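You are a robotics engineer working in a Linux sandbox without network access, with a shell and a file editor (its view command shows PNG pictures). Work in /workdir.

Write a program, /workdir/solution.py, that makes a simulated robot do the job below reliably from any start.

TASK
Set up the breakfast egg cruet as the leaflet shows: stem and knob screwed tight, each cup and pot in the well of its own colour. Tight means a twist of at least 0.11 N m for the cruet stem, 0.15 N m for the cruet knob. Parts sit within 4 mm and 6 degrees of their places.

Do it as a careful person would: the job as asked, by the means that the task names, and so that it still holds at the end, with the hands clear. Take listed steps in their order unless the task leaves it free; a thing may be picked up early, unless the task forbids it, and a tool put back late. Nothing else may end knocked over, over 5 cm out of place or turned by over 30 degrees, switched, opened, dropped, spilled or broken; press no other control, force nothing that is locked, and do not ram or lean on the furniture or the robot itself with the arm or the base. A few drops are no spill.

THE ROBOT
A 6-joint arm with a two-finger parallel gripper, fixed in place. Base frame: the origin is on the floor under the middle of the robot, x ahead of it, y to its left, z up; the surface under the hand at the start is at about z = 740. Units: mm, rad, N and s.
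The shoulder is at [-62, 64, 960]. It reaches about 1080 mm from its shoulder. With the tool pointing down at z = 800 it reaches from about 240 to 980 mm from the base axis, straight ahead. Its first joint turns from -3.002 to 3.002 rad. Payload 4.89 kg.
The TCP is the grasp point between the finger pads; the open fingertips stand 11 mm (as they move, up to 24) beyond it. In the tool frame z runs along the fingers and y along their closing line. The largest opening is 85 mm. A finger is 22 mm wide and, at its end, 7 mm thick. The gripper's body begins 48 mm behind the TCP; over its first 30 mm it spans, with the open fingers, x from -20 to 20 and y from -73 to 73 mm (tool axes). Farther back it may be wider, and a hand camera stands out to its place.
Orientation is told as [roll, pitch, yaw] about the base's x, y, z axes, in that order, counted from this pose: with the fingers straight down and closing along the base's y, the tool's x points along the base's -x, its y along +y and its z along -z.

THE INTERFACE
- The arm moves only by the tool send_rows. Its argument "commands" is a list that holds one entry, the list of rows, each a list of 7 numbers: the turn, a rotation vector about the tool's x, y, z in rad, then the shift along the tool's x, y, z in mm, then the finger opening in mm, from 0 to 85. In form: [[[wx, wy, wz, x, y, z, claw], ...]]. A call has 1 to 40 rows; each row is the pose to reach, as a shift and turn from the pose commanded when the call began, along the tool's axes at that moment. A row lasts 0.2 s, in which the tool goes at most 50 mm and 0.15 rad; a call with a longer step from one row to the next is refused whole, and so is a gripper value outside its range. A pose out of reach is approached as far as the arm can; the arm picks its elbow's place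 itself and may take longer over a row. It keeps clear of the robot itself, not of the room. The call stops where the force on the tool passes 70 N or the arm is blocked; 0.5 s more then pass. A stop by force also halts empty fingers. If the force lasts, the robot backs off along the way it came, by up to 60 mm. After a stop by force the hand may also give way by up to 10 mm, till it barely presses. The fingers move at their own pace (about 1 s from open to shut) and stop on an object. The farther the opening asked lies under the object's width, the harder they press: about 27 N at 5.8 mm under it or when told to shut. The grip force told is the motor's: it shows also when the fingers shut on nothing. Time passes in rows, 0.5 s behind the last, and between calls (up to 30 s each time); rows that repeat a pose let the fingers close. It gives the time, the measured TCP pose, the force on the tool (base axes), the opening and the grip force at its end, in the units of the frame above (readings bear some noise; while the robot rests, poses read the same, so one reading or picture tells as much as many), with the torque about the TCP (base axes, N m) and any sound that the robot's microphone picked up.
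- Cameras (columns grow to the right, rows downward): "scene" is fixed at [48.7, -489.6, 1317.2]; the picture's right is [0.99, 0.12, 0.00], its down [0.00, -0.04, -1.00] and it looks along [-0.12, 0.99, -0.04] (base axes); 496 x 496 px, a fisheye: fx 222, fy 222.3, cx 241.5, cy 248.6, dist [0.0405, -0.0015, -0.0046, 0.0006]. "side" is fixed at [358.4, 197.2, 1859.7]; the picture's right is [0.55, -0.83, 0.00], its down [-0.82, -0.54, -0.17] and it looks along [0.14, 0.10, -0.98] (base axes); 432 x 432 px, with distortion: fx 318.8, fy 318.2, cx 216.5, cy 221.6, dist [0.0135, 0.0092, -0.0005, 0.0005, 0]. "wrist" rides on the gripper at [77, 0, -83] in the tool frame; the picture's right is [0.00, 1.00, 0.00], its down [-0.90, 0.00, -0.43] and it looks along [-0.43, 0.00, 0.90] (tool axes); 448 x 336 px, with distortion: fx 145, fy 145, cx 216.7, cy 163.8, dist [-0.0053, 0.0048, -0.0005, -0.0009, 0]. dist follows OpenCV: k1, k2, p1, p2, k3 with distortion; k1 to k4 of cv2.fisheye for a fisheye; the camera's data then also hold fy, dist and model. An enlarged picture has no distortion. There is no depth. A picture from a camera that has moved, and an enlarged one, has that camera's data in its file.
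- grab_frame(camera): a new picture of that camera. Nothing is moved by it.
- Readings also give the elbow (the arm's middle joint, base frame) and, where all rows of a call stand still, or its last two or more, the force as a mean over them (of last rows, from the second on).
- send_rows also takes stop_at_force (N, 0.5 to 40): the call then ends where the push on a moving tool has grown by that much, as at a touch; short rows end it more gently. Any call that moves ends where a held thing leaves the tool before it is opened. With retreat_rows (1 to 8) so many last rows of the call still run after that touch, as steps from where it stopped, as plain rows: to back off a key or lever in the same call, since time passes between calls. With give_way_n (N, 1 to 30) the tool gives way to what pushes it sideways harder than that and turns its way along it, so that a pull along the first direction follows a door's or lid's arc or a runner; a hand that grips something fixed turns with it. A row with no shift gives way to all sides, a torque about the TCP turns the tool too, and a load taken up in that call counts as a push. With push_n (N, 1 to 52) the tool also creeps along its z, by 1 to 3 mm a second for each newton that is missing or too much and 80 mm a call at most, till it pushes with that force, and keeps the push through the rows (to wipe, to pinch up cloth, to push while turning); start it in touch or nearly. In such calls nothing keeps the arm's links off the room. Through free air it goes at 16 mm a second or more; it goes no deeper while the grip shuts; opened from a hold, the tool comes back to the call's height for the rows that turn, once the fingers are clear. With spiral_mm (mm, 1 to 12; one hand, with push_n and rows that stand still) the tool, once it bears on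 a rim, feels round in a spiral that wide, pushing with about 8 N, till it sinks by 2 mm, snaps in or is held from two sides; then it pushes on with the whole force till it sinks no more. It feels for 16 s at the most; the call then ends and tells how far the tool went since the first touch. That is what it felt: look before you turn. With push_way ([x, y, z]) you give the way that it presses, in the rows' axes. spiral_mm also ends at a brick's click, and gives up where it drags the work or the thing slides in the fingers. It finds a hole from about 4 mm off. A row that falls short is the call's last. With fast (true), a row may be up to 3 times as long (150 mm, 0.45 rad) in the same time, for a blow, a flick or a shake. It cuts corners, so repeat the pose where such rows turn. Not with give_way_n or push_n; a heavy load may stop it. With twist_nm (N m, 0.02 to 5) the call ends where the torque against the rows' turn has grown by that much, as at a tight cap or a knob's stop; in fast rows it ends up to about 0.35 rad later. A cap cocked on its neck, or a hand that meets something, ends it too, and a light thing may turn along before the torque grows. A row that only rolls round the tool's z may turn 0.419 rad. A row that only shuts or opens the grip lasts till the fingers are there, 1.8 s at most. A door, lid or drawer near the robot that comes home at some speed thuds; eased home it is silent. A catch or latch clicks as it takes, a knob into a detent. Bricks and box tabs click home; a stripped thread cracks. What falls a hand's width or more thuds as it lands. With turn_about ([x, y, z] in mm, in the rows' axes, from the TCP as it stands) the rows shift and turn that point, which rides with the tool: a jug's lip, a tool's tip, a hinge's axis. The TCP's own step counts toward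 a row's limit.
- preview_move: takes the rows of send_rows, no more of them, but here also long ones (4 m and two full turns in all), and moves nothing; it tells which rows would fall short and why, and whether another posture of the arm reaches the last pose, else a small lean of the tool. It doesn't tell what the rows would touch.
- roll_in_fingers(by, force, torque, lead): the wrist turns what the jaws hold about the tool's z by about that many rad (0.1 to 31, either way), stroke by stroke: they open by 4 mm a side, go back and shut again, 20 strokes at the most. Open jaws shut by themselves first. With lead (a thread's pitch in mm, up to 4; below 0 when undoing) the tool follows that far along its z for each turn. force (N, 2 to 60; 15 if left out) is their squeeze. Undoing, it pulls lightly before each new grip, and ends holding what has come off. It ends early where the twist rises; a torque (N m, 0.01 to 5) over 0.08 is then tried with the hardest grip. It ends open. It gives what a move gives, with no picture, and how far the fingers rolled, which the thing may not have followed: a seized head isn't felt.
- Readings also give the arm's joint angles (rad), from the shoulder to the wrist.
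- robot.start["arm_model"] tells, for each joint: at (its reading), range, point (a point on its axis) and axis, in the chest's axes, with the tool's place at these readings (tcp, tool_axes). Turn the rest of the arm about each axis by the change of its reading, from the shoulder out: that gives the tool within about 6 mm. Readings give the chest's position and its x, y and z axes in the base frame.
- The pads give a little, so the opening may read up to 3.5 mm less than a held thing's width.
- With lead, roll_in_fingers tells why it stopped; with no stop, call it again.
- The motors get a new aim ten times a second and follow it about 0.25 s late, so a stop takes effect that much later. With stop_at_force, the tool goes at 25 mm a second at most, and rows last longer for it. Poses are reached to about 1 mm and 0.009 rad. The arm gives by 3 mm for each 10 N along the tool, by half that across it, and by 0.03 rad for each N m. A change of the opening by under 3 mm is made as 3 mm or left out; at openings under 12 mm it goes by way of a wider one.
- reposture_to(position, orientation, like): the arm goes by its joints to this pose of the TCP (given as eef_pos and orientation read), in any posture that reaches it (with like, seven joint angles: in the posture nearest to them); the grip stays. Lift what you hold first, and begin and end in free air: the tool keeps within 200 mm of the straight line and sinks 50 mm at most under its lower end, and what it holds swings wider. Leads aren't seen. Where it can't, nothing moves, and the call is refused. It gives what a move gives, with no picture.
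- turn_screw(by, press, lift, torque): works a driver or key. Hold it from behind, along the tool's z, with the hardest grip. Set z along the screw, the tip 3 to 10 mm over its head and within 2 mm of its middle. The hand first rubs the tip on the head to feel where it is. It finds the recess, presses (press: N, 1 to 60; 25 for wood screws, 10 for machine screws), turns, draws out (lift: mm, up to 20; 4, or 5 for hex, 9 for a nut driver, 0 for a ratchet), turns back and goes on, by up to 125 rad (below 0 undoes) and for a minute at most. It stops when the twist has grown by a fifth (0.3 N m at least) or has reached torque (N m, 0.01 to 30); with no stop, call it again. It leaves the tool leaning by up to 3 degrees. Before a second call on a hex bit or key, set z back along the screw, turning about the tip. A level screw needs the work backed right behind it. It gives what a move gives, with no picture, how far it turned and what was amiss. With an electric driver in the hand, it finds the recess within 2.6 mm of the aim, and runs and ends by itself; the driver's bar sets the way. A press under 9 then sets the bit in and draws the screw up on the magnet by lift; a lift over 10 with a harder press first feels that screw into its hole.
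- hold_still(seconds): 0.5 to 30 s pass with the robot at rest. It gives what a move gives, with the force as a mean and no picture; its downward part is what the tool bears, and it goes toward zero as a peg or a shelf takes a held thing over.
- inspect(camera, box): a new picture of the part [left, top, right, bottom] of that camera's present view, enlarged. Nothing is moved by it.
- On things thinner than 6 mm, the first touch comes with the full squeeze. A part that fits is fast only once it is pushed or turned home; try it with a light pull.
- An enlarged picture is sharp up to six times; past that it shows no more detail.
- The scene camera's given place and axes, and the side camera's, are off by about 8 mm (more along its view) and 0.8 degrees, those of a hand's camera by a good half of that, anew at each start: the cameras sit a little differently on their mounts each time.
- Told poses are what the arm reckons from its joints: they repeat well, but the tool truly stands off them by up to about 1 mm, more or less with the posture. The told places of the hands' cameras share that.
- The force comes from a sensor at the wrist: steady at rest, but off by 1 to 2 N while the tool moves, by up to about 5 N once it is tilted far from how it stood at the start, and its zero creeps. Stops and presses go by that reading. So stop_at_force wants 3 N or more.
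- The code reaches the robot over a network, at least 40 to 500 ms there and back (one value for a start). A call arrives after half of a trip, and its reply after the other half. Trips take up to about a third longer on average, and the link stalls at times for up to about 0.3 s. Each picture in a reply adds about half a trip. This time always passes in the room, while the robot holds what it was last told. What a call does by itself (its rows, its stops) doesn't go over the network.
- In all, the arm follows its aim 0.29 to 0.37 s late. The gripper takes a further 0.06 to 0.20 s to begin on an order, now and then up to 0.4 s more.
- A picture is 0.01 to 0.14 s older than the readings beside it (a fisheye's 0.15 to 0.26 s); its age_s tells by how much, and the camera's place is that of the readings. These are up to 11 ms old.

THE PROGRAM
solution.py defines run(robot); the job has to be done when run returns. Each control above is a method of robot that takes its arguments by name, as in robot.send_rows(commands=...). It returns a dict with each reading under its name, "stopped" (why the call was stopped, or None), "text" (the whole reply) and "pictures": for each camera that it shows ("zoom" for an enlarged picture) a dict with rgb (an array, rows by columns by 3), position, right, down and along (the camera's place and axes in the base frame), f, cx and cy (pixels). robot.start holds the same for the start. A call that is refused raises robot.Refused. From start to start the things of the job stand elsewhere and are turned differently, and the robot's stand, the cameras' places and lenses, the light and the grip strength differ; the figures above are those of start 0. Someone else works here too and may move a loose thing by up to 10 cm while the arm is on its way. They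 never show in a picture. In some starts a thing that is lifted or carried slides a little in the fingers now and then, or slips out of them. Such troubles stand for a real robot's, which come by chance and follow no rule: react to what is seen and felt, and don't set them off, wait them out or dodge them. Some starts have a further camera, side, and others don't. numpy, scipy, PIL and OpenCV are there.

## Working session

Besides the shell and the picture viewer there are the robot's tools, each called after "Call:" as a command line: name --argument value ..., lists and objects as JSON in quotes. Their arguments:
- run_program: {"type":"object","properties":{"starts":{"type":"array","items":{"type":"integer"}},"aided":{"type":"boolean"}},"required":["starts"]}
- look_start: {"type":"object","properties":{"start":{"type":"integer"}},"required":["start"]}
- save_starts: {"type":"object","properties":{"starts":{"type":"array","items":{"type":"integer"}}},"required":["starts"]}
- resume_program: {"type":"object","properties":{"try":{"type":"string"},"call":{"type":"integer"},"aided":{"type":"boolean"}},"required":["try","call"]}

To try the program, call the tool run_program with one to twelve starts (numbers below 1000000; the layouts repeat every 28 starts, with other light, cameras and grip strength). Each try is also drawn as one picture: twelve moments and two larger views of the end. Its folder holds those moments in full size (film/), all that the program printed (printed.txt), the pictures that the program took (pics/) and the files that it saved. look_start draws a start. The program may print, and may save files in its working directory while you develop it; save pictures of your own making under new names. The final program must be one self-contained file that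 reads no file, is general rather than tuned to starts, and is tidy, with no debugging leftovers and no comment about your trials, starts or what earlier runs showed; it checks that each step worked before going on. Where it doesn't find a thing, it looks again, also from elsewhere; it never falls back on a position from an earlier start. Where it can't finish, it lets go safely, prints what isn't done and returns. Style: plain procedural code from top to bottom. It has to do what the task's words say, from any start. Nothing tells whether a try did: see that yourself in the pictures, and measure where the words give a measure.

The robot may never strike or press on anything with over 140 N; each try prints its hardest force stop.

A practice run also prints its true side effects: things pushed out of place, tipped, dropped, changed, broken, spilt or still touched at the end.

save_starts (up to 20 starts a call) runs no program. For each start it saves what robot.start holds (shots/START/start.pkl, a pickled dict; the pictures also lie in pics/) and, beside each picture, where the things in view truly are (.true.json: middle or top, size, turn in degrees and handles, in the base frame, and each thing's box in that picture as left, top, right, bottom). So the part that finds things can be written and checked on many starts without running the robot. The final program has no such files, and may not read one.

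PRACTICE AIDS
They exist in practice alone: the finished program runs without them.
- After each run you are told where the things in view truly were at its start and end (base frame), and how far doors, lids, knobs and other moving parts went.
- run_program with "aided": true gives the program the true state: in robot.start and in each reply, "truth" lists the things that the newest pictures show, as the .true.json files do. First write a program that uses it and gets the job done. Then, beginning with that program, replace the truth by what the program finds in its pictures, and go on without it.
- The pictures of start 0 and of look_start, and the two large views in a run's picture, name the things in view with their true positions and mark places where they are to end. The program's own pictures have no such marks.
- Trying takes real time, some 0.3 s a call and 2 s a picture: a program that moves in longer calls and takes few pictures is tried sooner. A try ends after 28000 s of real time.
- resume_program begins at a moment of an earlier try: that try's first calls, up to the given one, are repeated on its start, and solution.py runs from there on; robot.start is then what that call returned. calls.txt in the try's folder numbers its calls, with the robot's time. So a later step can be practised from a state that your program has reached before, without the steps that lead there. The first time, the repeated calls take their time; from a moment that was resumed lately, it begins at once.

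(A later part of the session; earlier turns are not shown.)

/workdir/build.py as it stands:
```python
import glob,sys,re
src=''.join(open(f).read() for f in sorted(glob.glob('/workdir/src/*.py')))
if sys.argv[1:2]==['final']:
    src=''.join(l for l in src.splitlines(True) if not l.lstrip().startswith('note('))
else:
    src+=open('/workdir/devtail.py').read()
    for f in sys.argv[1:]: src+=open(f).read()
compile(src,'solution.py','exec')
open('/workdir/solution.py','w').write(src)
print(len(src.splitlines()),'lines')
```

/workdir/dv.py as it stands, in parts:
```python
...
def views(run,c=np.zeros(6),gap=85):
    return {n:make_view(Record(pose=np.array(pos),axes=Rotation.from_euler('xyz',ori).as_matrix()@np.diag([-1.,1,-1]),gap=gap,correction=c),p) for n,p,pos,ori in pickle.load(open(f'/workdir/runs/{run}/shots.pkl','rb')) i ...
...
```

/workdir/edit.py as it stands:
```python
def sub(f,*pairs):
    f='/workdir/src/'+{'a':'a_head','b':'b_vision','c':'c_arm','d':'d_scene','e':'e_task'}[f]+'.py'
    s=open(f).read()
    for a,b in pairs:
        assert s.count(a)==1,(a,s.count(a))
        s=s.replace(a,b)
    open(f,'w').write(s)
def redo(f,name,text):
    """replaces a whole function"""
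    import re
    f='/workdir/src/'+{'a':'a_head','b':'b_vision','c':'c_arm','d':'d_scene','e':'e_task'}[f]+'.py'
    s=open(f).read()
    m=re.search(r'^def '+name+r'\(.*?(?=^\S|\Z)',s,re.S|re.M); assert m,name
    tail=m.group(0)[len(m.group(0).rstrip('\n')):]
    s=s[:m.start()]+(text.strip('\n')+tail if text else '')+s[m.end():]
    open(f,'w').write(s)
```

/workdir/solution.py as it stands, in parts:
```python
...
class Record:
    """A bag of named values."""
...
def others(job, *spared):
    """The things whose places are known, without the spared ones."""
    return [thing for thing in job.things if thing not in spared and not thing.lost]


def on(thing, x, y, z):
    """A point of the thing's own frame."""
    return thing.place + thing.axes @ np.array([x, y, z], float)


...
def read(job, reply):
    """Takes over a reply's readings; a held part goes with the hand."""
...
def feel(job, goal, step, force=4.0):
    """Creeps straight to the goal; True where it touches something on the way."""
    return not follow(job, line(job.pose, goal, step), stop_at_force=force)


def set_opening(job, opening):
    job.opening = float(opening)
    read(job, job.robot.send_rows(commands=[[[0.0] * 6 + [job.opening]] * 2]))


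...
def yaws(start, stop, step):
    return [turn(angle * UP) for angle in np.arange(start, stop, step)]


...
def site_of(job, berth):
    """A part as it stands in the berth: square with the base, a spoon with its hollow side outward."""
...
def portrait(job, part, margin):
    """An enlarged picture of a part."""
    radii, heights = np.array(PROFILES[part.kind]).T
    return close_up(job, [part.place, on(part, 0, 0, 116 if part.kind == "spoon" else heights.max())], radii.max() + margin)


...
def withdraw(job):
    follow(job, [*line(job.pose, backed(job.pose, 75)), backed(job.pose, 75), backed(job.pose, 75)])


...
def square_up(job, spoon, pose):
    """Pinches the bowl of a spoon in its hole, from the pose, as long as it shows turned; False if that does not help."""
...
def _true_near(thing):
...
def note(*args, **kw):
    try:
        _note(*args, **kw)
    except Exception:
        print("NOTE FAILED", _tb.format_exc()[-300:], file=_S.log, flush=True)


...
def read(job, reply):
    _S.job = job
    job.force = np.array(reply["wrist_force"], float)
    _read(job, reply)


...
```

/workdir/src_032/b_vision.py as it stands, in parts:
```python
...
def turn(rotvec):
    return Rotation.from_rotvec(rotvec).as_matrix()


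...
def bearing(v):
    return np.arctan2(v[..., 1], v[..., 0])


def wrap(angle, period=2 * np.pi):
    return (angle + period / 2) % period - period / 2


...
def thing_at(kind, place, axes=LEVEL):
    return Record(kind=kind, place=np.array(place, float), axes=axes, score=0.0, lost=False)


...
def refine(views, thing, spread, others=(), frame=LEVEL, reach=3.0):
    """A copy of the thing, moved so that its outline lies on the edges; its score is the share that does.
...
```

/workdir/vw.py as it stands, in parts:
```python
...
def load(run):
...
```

```bash
cd /workdir; grep -E "spoon|square|pinch|!!|STUCK|end;" runs/033_start156/log.txt | grep -v "best\|things" | cut -c1-230 | tail -70
```

```text
c127 t542 closed spoon Grip(height=99, width=5, skew=0) 5.20 [ 0.1   0.35  0.06  0.   -0.  ] [-0.1  0.2  1.1] False 
c131 t555 hold spoon 5.20 0.82 [-0.4  0.2  0. ] 0.75 [-0.4  0.2 -0.2]  #15 | true-seen [-0.1 -0.4 -0.2] tilt 0 yaw -143.0
c136 t566 lowered spoon 7.52 [-0.08 -0.06  7.52  0.    0.  ] [-0.1  1.3  1.7] 5.20 
c143 t577 seated spoon <head [532.7 347.  785.8] yaw -142.9 s 0.40> [ 1.37 -1.15 -0.07] 1.05 #17 
c144 t577 square 2.04 <head [532.3 347.3 785.8] yaw -140.9 s 0.40> | true-seen [-0.3 -0.1  0.1] tilt 0 yaw -134.0 #18 
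c150 t590 closed spoon Grip(height=99, width=5, skew=0) 5.20 [ 0.    0.34  0.06 -0.   -0.  ] [-0.2 -0.2  0.4] False 
c155 t608 hold spoon 5.20 0.78 [-0.4  0.8  0. ] 0.71 [-0.4  0.8  0.2]  #20 | true-seen [-0.4 -0.8  0.1] tilt 0 yaw 127.0
c160 t619 lowered spoon 7.90 [ 0.62  0.12  7.9  -0.   -0.  ] [ 0.6 -0.8  0.4] 5.20 
c167 t631 seated spoon <head [580.8 340.6 785.8] yaw 127.1 s 0.49> [ 1.08  0.19 -0.05] 0.63 #22 
c168 t631 square 0.25 <head [580.8 340.5 785.6] yaw 127.4 s 0.52> | true-seen [ 0.3 -0.4  0.2] tilt 0 yaw 115.0 #23 
c174 t644 closed spoon Grip(height=99, width=5, skew=0) 5.20 [ 0.23 -0.31 -0.34 -0.   -0.  ] [ 0.7 -0.3  0.9] False 
c178 t655 hold spoon 5.20 0.70 [-0.2 -0.3  0. ] 0.63 [-0.3 -0.3  0.3]  #25 | true-seen [-0.5 -0.2  0.2] tilt 0 yaw -53.0
c183 t666 lowered spoon 7.63 [ 1.17 -0.84  7.63 -0.   -0.  ] [ 0.7 -0.1  0.9] 5.20 
c190 t678 seated spoon <head [525.2 300.9 785.9] yaw -52.9 s 0.38> [ 0.69 -0.24  0.31] 0.70 #27 
c191 t678 square -0.31 <head [525.3 301.  785.9] yaw -53.2 s 0.37> | true-seen [ 0.5 -1.2  0.4] tilt 0 yaw -35.0 #28 
c196 t691 closed spoon Grip(height=99, width=5, skew=0) 5.20 [-0.59  0.17 -0.44  0.    0.  ] [ 0.8 -0.1  1.5] False 
c200 t702 hold spoon 5.20 0.86 [-0.  -0.5  0. ] 0.80 [-0.2 -0.5  0.3]  #30 | true-seen [-0.4  0.  -0.8] tilt 0 yaw 38.0
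c205 t713 lowered spoon 7.88 [ 0.32 -0.16  7.88 -0.    0.  ] [-0.2  0.6  1.5] 5.20 
c212 t722 seated spoon <head [571.1 294.5 785.5] yaw 37.1 s 0.43> [-0.45  1.39  0.04] 1.02 #32 
c213 t722 square -5.85 <head [571.7 293.6 785.5] yaw 31.2 s 0.58> | true-seen [0.5 0.9 0.6] tilt 0 yaw 31.0 #33 
c215 t730 repinch [-0.3   0.    0.08  0.   -0.  ] None 
c216 t732 pinched 5.20 [ 0.9 -0.2  1.4] 
c219 t736 square -0.02 <head [571.9 293.4 785.7] yaw 37.1 s 0.61> | true-seen [0.5 0.9 0.6] tilt 0 yaw 38.0 #34 
c247 t756 reviewed spoon <head [533.3 350.2 785.5] yaw -142.8 s 0.25> [ 0.18 -0.1   0.1 ] 0.53 #41 
c247 t756 reviewed spoon <head [580.7 341.9 784.6] yaw 127.2 s 0.28> [ 0.2  -0.14 -0.81] 0.40 #42 
c247 t756 reviewed spoon <head [524.9 303.3 785.2] yaw -52.8 s 0.20> [-0.01  0.38 -0.24] 0.19 #43 
c247 t756 reviewed spoon <head [572.5 294.3 785.7] yaw 37.2 s 0.47> [ 0.13 -0.39  0.32] 0.38 #44 
c254 t777 reviewed spoon <head [533.4 350.2 785.9] yaw -142.8 s 0.35> [ 0.27 -0.1   0.43] 0.07 #45 
c261 t796 reviewed spoon <head [580.8 341.7 784.8] yaw 127.2 s 0.35> [ 0.24 -0.34 -0.58] 0.38 #46 
c269 t816 reviewed spoon <head [524.9 303.1 784.4] yaw -52.8 s 0.33> [-0.03  0.16 -0.98] 0.47 #47 
c270 t820 end; real seconds 2261.93 cpu 60.55 
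```

```bash
cd /workdir && grep -n "^def search" -A32 src/b_vision.py; cat > /tmp/yawtest.py <<'EOF'
import sys, glob, pickle, time
sys.path.insert(0,'/workdir')
from multiprocessing import Pool
import importlib.util
spec=importlib.util.spec_from_file_location('sol','/workdir/solution.py'); S=importlib.util.module_from_spec(spec); spec.loader.exec_module(S)
import numpy as np, cv2
def items(f):
    with open(f,'rb') as h:
        while True:
            try: yield pickle.load(h)
            except Exception: return
def one(f):
    out=[]
    for k,tag,v,th,oth,pose,gap,now in items(f):
        if not (tag[0]=='square' or tag[0]=='seated' and tag[1]=='spoon' and '033' not in f): continue
        v=dict(v); v['rgb']=cv2.imdecode(v['rgb'],-1); v['free']=cv2.imdecode(v['free'],-1); view=S.Record(**v)
        things=[S.Record(**{**vars(S.thing_at(t['kind'],t['place'],t['axes'])),'lost':t['lost']}) for t in oth]
        things=[t for t in things if not (t.kind=='spoon' and np.linalg.norm(t.place[:2]-th['place'][:2])<12)]
        T=[t for t in now if t['name'].endswith('spoon')]
        if not T: continue
        t=min(T,key=lambda t:np.linalg.norm(np.array(t['centre'][:2])-th['place'][:2]))
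        base=[t_ for t_ in oth if t_['kind']=='base'][0]
        y0=S.bearing(base['axes'][:,0]); y=S.bearing(th['axes'][:,0]); y0+=np.round((y-y0)/(np.pi/2))*np.pi/2
        axes=S.turn(y0*S.UP)
        true=np.degrees(S.wrap(np.radians(t['yaw'])-y0))
        t0=time.time()
        fits=[S.refine([view],S.thing_at('head',th['place'],axes@S.turn(a*S.UP)),[1.5,1.5,1.5,.03,.03,.05],things) for a in np.arange(-4,5)*0.1]
        ys=[np.degrees(S.bearing(f_.axes[:,0]@axes)) for f_ in fits]; sc=[f_.score for f_ in fits]
        b=int(np.argmax(sc))
        out.append("%s #%d true %.1f tilt %s | best %.1f s %.2f | mid %.1f s %.2f | %.1fs"%(f[5:18],k,true,t.get('tilt'),ys[b],sc[b],ys[4],sc[4],time.time()-t0))
    return out
if __name__=='__main__':
    fs=['runs/033_start156/views.pkl']+sorted(glob.glob('runs/029_*/views.pkl'))
    with Pool(4) as p:
        for o in p.imap(one,fs): print('\n'.join(o),flush=True)
EOF
timeout 150 python3 /tmp/yawtest.py
```

```text
033_start156/ #18 true 8.9 tilt 0 | best 9.3 s 0.57 | mid 4.0 s 0.45 | 0.5s
033_start156/ #23 true -12.1 tilt 0 | best -11.5 s 0.58 | mid -2.8 s 0.47 | 0.6s
033_start156/ #28 true 17.9 tilt 0 | best 17.8 s 0.57 | mid 0.9 s 0.26 | 0.6s
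033_start156/ #33 true -6.1 tilt 0 | best -5.9 s 0.59 | mid -5.7 s 0.58 | 0.6s
033_start156/ #34 true 0.9 tilt 0 | best -0.2 s 0.61 | mid -0.0 s 0.61 | 0.7s
029_start127/ #75 true -0.4 tilt 0 | best 0.6 s 0.67 | mid 0.3 s 0.67 | 0.8s
029_start127/ #79 true -0.4 tilt 0 | best 0.1 s 0.69 | mid -0.2 s 0.66 | 0.8s
029_start127/ #83 true 0.6 tilt 0 | best -0.2 s 0.55 | mid -0.2 s 0.55 | 0.9s
029_start127/ #87 true 0.6 tilt 0 | best -0.1 s 0.59 | mid 0.7 s 0.56 | 0.9s
029_start134/ #73 true -0.3 tilt 0 | best 0.7 s 0.65 | mid 0.5 s 0.64 | 0.9s
029_start134/ #77 true -0.3 tilt 0 | best 1.1 s 0.56 | mid 0.3 s 0.53 | 0.8s
029_start134/ #81 true 1.7 tilt 0 | best 0.3 s 0.53 | mid 0.3 s 0.53 | 0.8s
029_start134/ #85 true 0.7 tilt 0 | best 1.2 s 0.55 | mid 0.1 s 0.52 | 0.9s
029_start135/ #85 true -0.0 tilt 0 | best 0.9 s 0.54 | mid 0.4 s 0.53 | 0.9s
029_start135/ #89 true -0.0 tilt 0 | best 1.0 s 0.53 | mid 0.6 s 0.53 | 0.8s
029_start135/ #93 true -0.0 tilt 0 | best -1.2 s 0.47 | mid 0.0 s 0.44 | 0.9s
029_start135/ #97 true -0.0 tilt 0 | best -0.4 s 0.63 | mid -0.1 s 0.58 | 0.9s
029_start136/ #117 true -0.1 tilt 0 | best -0.8 s 0.65 | mid -0.8 s 0.65 | 0.8s
029_start136/ #121 true 0.9 tilt 0 | best 0.5 s 0.58 | mid 0.0 s 0.58 | 0.8s
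029_start136/ #125 true 0.9 tilt 0 | best -3.2 s 0.39 | mid 1.9 s 0.30 | 0.9s
029_start136/ #130 true 0.9 tilt 0 | best 0.3 s 0.55 | mid -0.1 s 0.54 | 0.9s
029_start137/ #85 true -0.3 tilt 0 | best 0.1 s 0.56 | mid -0.2 s 0.55 | 0.9s
029_start137/ #89 true 0.7 tilt 0 | best -0.6 s 0.61 | mid 0.1 s 0.59 | 0.8s
029_start137/ #93 true 0.7 tilt 0 | best -0.1 s 0.65 | mid 0.3 s 0.65 | 0.9s
029_start137/ #97 true 0.7 tilt 0 | best -0.2 s 0.70 | mid -0.2 s 0.70 | 1.0s
029_start138/ #98 true -0.8 tilt 0 | best 0.4 s 0.61 | mid -0.0 s 0.58 | 0.8s
029_start138/ #102 true -0.8 tilt 0 | best -0.2 s 0.60 | mid -0.2 s 0.60 | 0.8s
029_start138/ #106 true 1.2 tilt 0 | best 0.2 s 0.57 | mid 0.7 s 0.56 | 0.7s
029_start138/ #110 true 0.2 tilt 0 | best -0.5 s 0.62 | mid -0.2 s 0.59 | 0.9s
029_start139/ #99 true 0.4 tilt 0 | best 0.7 s 0.67 | mid 0.4 s 0.67 | 0.8s
029_start139/ #103 true -0.6 tilt 0 | best 0.4 s 0.66 | mid 0.1 s 0.62 | 0.8s
029_start139/ #107 true 0.4 tilt 0 | best -0.3 s 0.60 | mid 0.2 s 0.58 | 0.9s
029_start139/ #111 true 0.4 tilt 0 | best 0.3 s 0.64 | mid 0.3 s 0.64 | 0.7s
029_start140/ #67 true 0.4 tilt 0 | best 0.4 s 0.69 | mid 0.3 s 0.69 | 0.9s
029_start140/ #71 true 0.4 tilt 0 | best 0.6 s 0.72 | mid 0.5 s 0.70 | 0.9s
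029_start140/ #75 true 0.4 tilt 0 | best 0.2 s 0.71 | mid 0.3 s 0.71 | 0.9s
029_start140/ #79 true 1.4 tilt 0 | best 0.4 s 0.58 | mid 1.2 s 0.56 | 0.9s
029_start141/ #67 true -0.3 tilt 0 | best -0.2 s 0.52 | mid -0.2 s 0.52 | 0.8s
029_start141/ #71 true -0.3 tilt 0 | best -0.7 s 0.63 | mid -0.7 s 0.63 | 0.9s
029_start141/ #75 true -0.3 tilt 0 | best -0.1 s 0.50 | mid 0.2 s 0.49 | 0.9s
029_start141/ #79 true 0.7 tilt 0 | best 0.0 s 0.72 | mid 0.2 s 0.72 | 0.9s
029_start142/ #80 true 0.5 tilt 0 | best -2.3 s 0.50 | mid 0.3 s 0.43 | 0.9s
029_start142/ #84 true 0.5 tilt 0 | best 0.9 s 0.59 | mid 0.6 s 0.57 | 0.9s
029_start142/ #88 true 0.5 tilt 0 | best -1.9 s 0.51 | mid -0.4 s 0.50 | 0.9s
029_start142/ #92 true 0.5 tilt 0 | best 0.5 s 0.58 | mid 0.2 s 0.58 | 0.8s
029_start143/ #86 true 1.2 tilt 0 | best 0.7 s 0.53 | mid 0.9 s 0.53 | 0.8s
029_start143/ #90 true 0.2 tilt 0 | best -0.2 s 0.68 | mid 0.2 s 0.68 | 0.9s
029_start143/ #94 true 0.2 tilt 0 | best 0.5 s 0.52 | mid 0.5 s 0.52 | 0.9s
029_start143/ #98 true 0.2 tilt 0 | best 0.3 s 0.58 | mid 0.3 s 0.58 | 0.8s
029_start144/ #92 true 0.7 tilt 0 | best 0.4 s 0.71 | mid 0.6 s 0.71 | 0.4s
029_start144/ #96 true -0.3 tilt 0 | best 0.2 s 0.69 | mid 0.2 s 0.69 | 0.4s
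029_start144/ #100 true 0.7 tilt 0 | best 0.1 s 0.56 | mid 0.1 s 0.56 | 0.4s
029_start144/ #104 true 0.7 tilt 0 | best -0.1 s 0.56 | mid 0.6 s 0.55 | 0.4s
```

```bash
cd /workdir && cat > /tmp/x.py <<'EOF'
from edit import *
redo('e','square_up','''def square_up(job, spoon, pose):
    """Pinches the bowl of a spoon in its hole, from the pose, as long as it shows turned; False if that does not help."""
    site, opening = site_of(job, spoon), job.opening
    heads = [thing_at("head", site.place, site.axes @ spin) for spin in yaws(-0.4, 0.41, 0.1)]
    for limit in (0.06, 0.08, 0.1):
        views = [portrait(job, site, 12)]
        fits = [refine(views, head, [1.5, 1.5, 1.5, 0.03, 0.03, 0.05], others(job, spoon)) for head in heads]
        twist = bearing(max(fits, key=lambda fit: fit.score).axes[:, 0] @ site.axes)
        note("square", np.degrees(twist), _true_near(site))
        if abs(twist) < limit:
            return True
        feel(job, pose, 3.0)
        set_opening(job, 0)
        set_opening(job, opening)
        withdraw(job)
    spoon.astray = True
    return False
''')
EOF
python3 -c "import sys; sys.path.insert(0,'/workdir'); exec(open('/tmp/x.py').read())"
grep -n "^def yaws" -A4 src/*.py; python3 build.py final; cp solution.py final_034.py; diff final_032.py final_034.py
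for d in runs/032_* runs/025_* runs/033_*; do echo $d $(date -r $d/solution.py +%H:%M) $(date -r $d/calls.txt +%H:%M) $(ls -tr $d/pics | head -1 | xargs -I{} date -r $d/pics/{} +%H:%M) $(wc -l < $d/calls.txt) $(tail -1 $d/calls.txt); done; grep -H "end; real" runs/029_*/log.txt runs/024_*/log.txt; ls -l --time-style=+%H:%M final_0*.py
```

```text
src/d_scene.py:32:def yaws(start, stop, step):
src/d_scene.py-33-    return [turn(angle * UP) for angle in np.arange(start, stop, step)]
src/d_scene.py-34-
src/d_scene.py-35-
src/d_scene.py-36-def search(views, kind, places, turns, blur=1.0, best_of=1, offset=np.zeros(3)):
1800 lines
1506a1507,1524
> def square_up(job, spoon, pose):
>     """Pinches the bowl of a spoon in its hole, from the pose, as long as it shows turned; False if that does not help."""
>     site, opening = site_of(job, spoon), job.opening
>     heads = [thing_at("head", site.place, site.axes @ spin) for spin in yaws(-0.4, 0.41, 0.1)]
>     for limit in (0.06, 0.08, 0.1):
>         views = [portrait(job, site, 12)]
>         fits = [refine(views, head, [1.5, 1.5, 1.5, 0.03, 0.03, 0.05], others(job, spoon)) for head in heads]
>         twist = bearing(max(fits, key=lambda fit: fit.score).axes[:, 0] @ site.axes)
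>         if abs(twist) < limit:
>             return True
>         feel(job, pose, 3.0)
>         set_opening(job, 0)
>         set_opening(job, opening)
>         withdraw(job)
>     spoon.astray = True
>     return False
> 
> 
1580,1581c1598,1599
<         for height, step in marks:
<             if feel(job, shifted(pose, entry * UP + (height - entry) * axis), step):
---
>         for height, step in marks:  # A touch on the fast stretch may be mere rubbing, so a slow one follows in any case.
>             if feel(job, shifted(pose, entry * UP + (height - entry) * axis), step) and step < 2:
1731a1750,1751
>     site = site_of(job, part)
>     down = shifted(job.pose, (site.place[2] + part.rest - part.place[2]) * UP)
1734c1754,1755
<     if part.fixed or shows_seated(job, part, [portrait(job, site_of(job, part), 12)]):
---
>     seated = part.fixed or shows_seated(job, part, [portrait(job, site, 12)])
>     if seated and (part.kind != "spoon" or square_up(job, part, down)):
runs/032_start145 05:10 00:00 00:00 544 544 1360.1 s send_rows
runs/032_start146 05:10 00:00 00:00 466 466 1177.7 s send_rows
runs/032_start147 05:11 00:00 00:00 502 502 1309.5 s send_rows
runs/032_start148 05:10 00:00 00:00 503 503 1239.9 s send_rows
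runs/032_start149 05:10 00:00 00:00 494 494 1219.8 s send_rows
runs/032_start150 05:10 00:00 00:00 493 493 1182.6 s send_rows
runs/032_start151 05:10 00:00 00:00 483 483 1154.8 s send_rows
runs/032_start152 05:11 00:00 00:00 513 513 1368.0 s send_rows
runs/032_start153 05:10 00:00 00:00 488 488 1306.9 s send_rows
runs/032_start154 05:11 00:00 00:00 779 779 2240.1 s send_rows
runs/032_start155 05:11 00:00 00:00 481 481 1171.2 s send_rows
runs/032_start156 05:10 00:00 00:00 467 467 1163.9 s send_rows
runs/025_start122 22:49 00:00 00:00 485 485 1165.0 s send_rows
runs/025_start123 22:49 00:00 00:00 475 475 1192.5 s send_rows
runs/025_start124 22:47 00:00 00:00 463 463 1111.8 s send_rows
runs/025_start125 22:47 00:00 00:00 510 510 1322.8 s send_rows
runs/025_start126 22:47 00:00 00:00 494 494 1274.7 s send_rows
runs/025_start127 22:47 00:00 00:00 887 887 3474.1 s send_rows
runs/025_start128 22:48 00:00 00:00 447 447 1114.2 s send_rows
runs/025_start129 22:48 00:00 00:00 491 491 1181.2 s send_rows
runs/025_start130 22:49 00:00 00:00 456 456 1271.9 s send_rows
runs/025_start131 22:48 00:00 00:00 463 463 1236.9 s send_rows
runs/025_start132 22:49 00:00 00:00 486 486 1296.4 s send_rows
runs/025_start133 22:48 00:00 00:00 486 486 1256.6 s send_rows
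runs/033_start156 06:54 00:00 00:00 270 270 820.5 s send_rows
runs/029_start127/log.txt:c468 t1310 end; real seconds 4362.03 cpu 127.08 
runs/029_start134/log.txt:c477 t1178 end; real seconds 4139.93 cpu 97.73 
runs/029_start135/log.txt:c533 t1330 end; real seconds 4713.59 cpu 109.20 
runs/029_start136/log.txt:c710 t1974 end; real seconds 5845.32 cpu 276.27 
runs/029_start137/log.txt:c507 t1243 end; real seconds 4367.48 cpu 111.78 
runs/029_start138/log.txt:c584 t1691 end; real seconds 5620.12 cpu 240.00 
runs/029_start139/log.txt:c581 t1511 end; real seconds 4942.44 cpu 166.77 
runs/029_start140/log.txt:c446 t1089 end; real seconds 3862.36 cpu 95.60 
runs/029_start141/log.txt:c457 t1146 end; real seconds 4266.91 cpu 94.33 
runs/029_start142/log.txt:c512 t1287 end; real seconds 4401.80 cpu 143.94 
runs/029_start143/log.txt:c518 t1309 end; real seconds 4455.67 cpu 170.47 
runs/029_start144/log.txt:c553 t1329 end; real seconds 4560.97 cpu 108.99 
runs/024_start112/log.txt:c741 t2063 end; real seconds 5611.00 cpu 367.14 
runs/024_start113/log.txt:c883 t2932 end; real seconds 7055.93 cpu 659.43 
runs/024_start114/log.txt:c749 t1839 end; real seconds 5057.82 cpu 337.56 
runs/024_start115/log.txt:c1062 t3147 end; real seconds 7933.27 cpu 732.11 
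runs/024_start116/log.txt:c804 t1974 end; real seconds 5247.45 cpu 289.55 
runs/024_start117/log.txt:c631 t1353 end; real seconds 3831.11 cpu 208.73 
runs/024_start119/log.txt:c1058 t2724 end; real seconds 6520.71 cpu 554.07 
runs/024_start120/log.txt:c1766 t4549 end; real seconds 11594.42 cpu 1411.55 
runs/024_start121/log.txt:c1285 t3581 end; real seconds 8831.21 cpu 803.19 
-rw-r--r-- 1 agent agent 85311 22:46 final_025.py
-rw-r--r-- 1 agent agent 87455 05:09 final_032.py
-rw-r--r-- 1 agent agent 88515 07:34 final_034.py
```

```bash
cd /workdir && grep -n "^PATIENCE" -B1 solution.py; for r in 017 018 019 020 021 022 023 024 025 029 032; do d=$(ls -d runs/${r}_* 2>/dev/null | head -1); [ -n "$d" ] && echo "$r extra:$(sed -n '/^def run(robot):/,$p' $d/solution.py | grep -c '^def ') :" $(for d in runs/${r}_*; do tail -1 $d/calls.txt | awk '{printf "%d ", $2}'; done); done; head -30 mock.py
```

```text
97-TRIES = 16
98:PATIENCE = 3400
017 extra:6 : 1061 1085 1057 1113 1095 1104 1204 1150 1099 1095 1111 903
018 extra:8 : 426 420 391 397 529 442 429 460
019 extra:7 : 126 143 142 174 128 138 134 194 132 193 125 141
020 extra:8 : 3566 3112 1744 1650 3242 4266 1589 226 2137 2566 1986 3518
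021 extra:1 : 96
022 extra:10 : 246 181 290 117
023 extra:8 : 1225 1299 1503 1277 1258 1129 1260 1203 1193 1483 1109 1328
024 extra:8 : 2063 2932 1838 3147 1973 1352 10510 2724 4548 3581
025 extra:1 : 1165 1192 1111 1322 1274 3474 1114 1181 1271 1236 1296 1256
029 extra:7 : 1310 1178 1330 1974 1242 1691 1510 1089 1146 1287 1309 1329
032 extra:1 : 1360 1177 1309 1239 1219 1182 1154 1368 1306 2240 1171 1163
"""kinematic mock: control flow and planning with perfect sight, with random drops"""
import dv,sys,traceback
from dv import *
G=dv.__dict__
LOG=[]
def note(*a,**k):
    if a[0]=='best' and a[1]<0: LOG.append('m%.0f/%.0f'%(a[1],np.degrees(a[2][4])))
    if a[0] in ('STUCK','STOPPED','BAD GRIP','LOST','making room') and 'slipped out' not in str(a): LOG.append(' '.join(str(x) for x in a[:3 if a[0]=='STUCK' else 2])[:70])
    if a[0]=='closed' and a[2] not in (GRIPS[a[1].split()[-1]][0],HANDLE): LOG.append(str(tuple(a[2])))
    if a[0]=='closed' and a[1]=='knob' and 'V' in __import__('os').environ: LOG.append(str(robot.job.pose.round(2))+str(robot.job.parts[2].axes[:,2].round(2)))
    if a[0]=='STUCK' and 'no room' in str(a): LOG.append(str([(p.kind,p.place.round(),p.axes[:,2].round(2),bool(p.fallen),p is robot.job.held) for p in robot.job.parts if p.astray or p is robot.job.held]))
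    if a[0]=='draw out' and abs(a[1]).max()>1: LOG.append('out%.0f'%np.linalg.norm(a[1]))
G['note']=note
Record.force=0
G['print']=lambda t:LOG.append(t) if not t.startswith('Trouble') else None
_low=low_route
def low_(job,goal):
    r=_low(job,goal)
    if r is None: LOG.append('nolow '+job.held.kind)
    return r
G['low_route']=low_
class Robot:
    class Refused(Exception): pass
    def __init__(s,pose): s.p=pose[:3].copy(); s.R=tool_axes(pose); s.yaw=pose[3]; s.gap=85; s.held=None; s.rows=0
    def reply(s,stopped=None):
        yaw=s.yaw+wrap(bearing(s.R[:,1])-np.pi/2-s.yaw); s.yaw=yaw
        return {'eef_pos':s.p.copy(),'orientation':Rotation.from_matrix(s.R@np.diag([-1.,1,-1])).as_euler('xyz'),'joint angles':[yaw,0],'finger_gap':s.gap,'stopped':stopped,'wrist_force':[0,0,0],'time_s':s.rows*.2}
    def hold_still(s,seconds): return s.reply()
    def roll_in_fingers(s,**k):
        t=s.held; s.held=None; s.gap=35; st=site_of(s.job,t.part); t.place,t.axes=st.place,st.axes; return s.reply('twist')
tail: cannot open 'runs/018_start6/calls.txt' for reading: No such file or directory
tail: cannot open 'runs/018_start9/calls.txt' for reading: No such file or directory
```

```bash
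cd /workdir && sed -i 's/^PATIENCE = 3400/PATIENCE = 2400/' src/a_head.py && python3 build.py final && cp solution.py final_034.py && rm -rf src_034 && cp -r src src_034 && sed -n 95,99p solution.py && grep -c "note(" solution.py; awk 'length>135' solution.py | wc -l; cat > /tmp/unit.py <<'EOF'
import sys, pickle, importlib.util
spec=importlib.util.spec_from_file_location('sol','/workdir/solution.py'); S=importlib.util.module_from_spec(spec); spec.loader.exec_module(S)
import numpy as np, cv2
def items(f):
    with open(f,'rb') as h:
        while True:
            try: yield pickle.load(h)
            except Exception: return
for k,tag,v,th,oth,pose,gap,now in items('/workdir/runs/033_start156/views.pkl'):
    if tag[0]!='square': continue
    v=dict(v); v['rgb']=cv2.imdecode(v['rgb'],-1); v['free']=cv2.imdecode(v['free'],-1); view=S.Record(**v)
    T=[S.thing_at(t['kind'],t['place'],t['axes']) for t in oth]
    ring=[t for t in T if t.kind=='ring'][0]; base=[t for t in T if t.kind=='base'][0]
    seat=min([(*h,-62) for h in S.RING_HOLES],key=lambda s:np.linalg.norm(S.on(ring,*s)-th['place']))
    spoon=S.Record(kind='spoon',support=ring,seat=seat,astray=False); job=S.Record(base=base,opening=15.2); acts=[]
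    S.portrait=lambda *a:view; S.others=lambda *a:[t for t in T if not(t.kind=='spoon' and np.linalg.norm(t.place[:2]-th['place'][:2])<12)]
    S.feel=lambda *a:acts.append('down'); S.set_opening=lambda j,o:acts.append(o); S.withdraw=lambda j:acts.append('up')
    print(k,S.square_up(job,spoon,pose),spoon.astray,acts)
EOF
python3 /tmp/unit.py
```

```text
1800 lines
}
# The attempts that a part is given, and the time (s) after which the robot gives up.
TRIES = 16
PATIENCE = 2400

0
0
18 False True ['down', 0, 15.2, 'up', 'down', 0, 15.2, 'up', 'down', 0, 15.2, 'up']
23 False True ['down', 0, 15.2, 'up', 'down', 0, 15.2, 'up', 'down', 0, 15.2, 'up']
28 False True ['down', 0, 15.2, 'up', 'down', 0, 15.2, 'up', 'down', 0, 15.2, 'up']
33 True False ['down', 0, 15.2, 'up', 'down', 0, 15.2, 'up']
34 True False []
```

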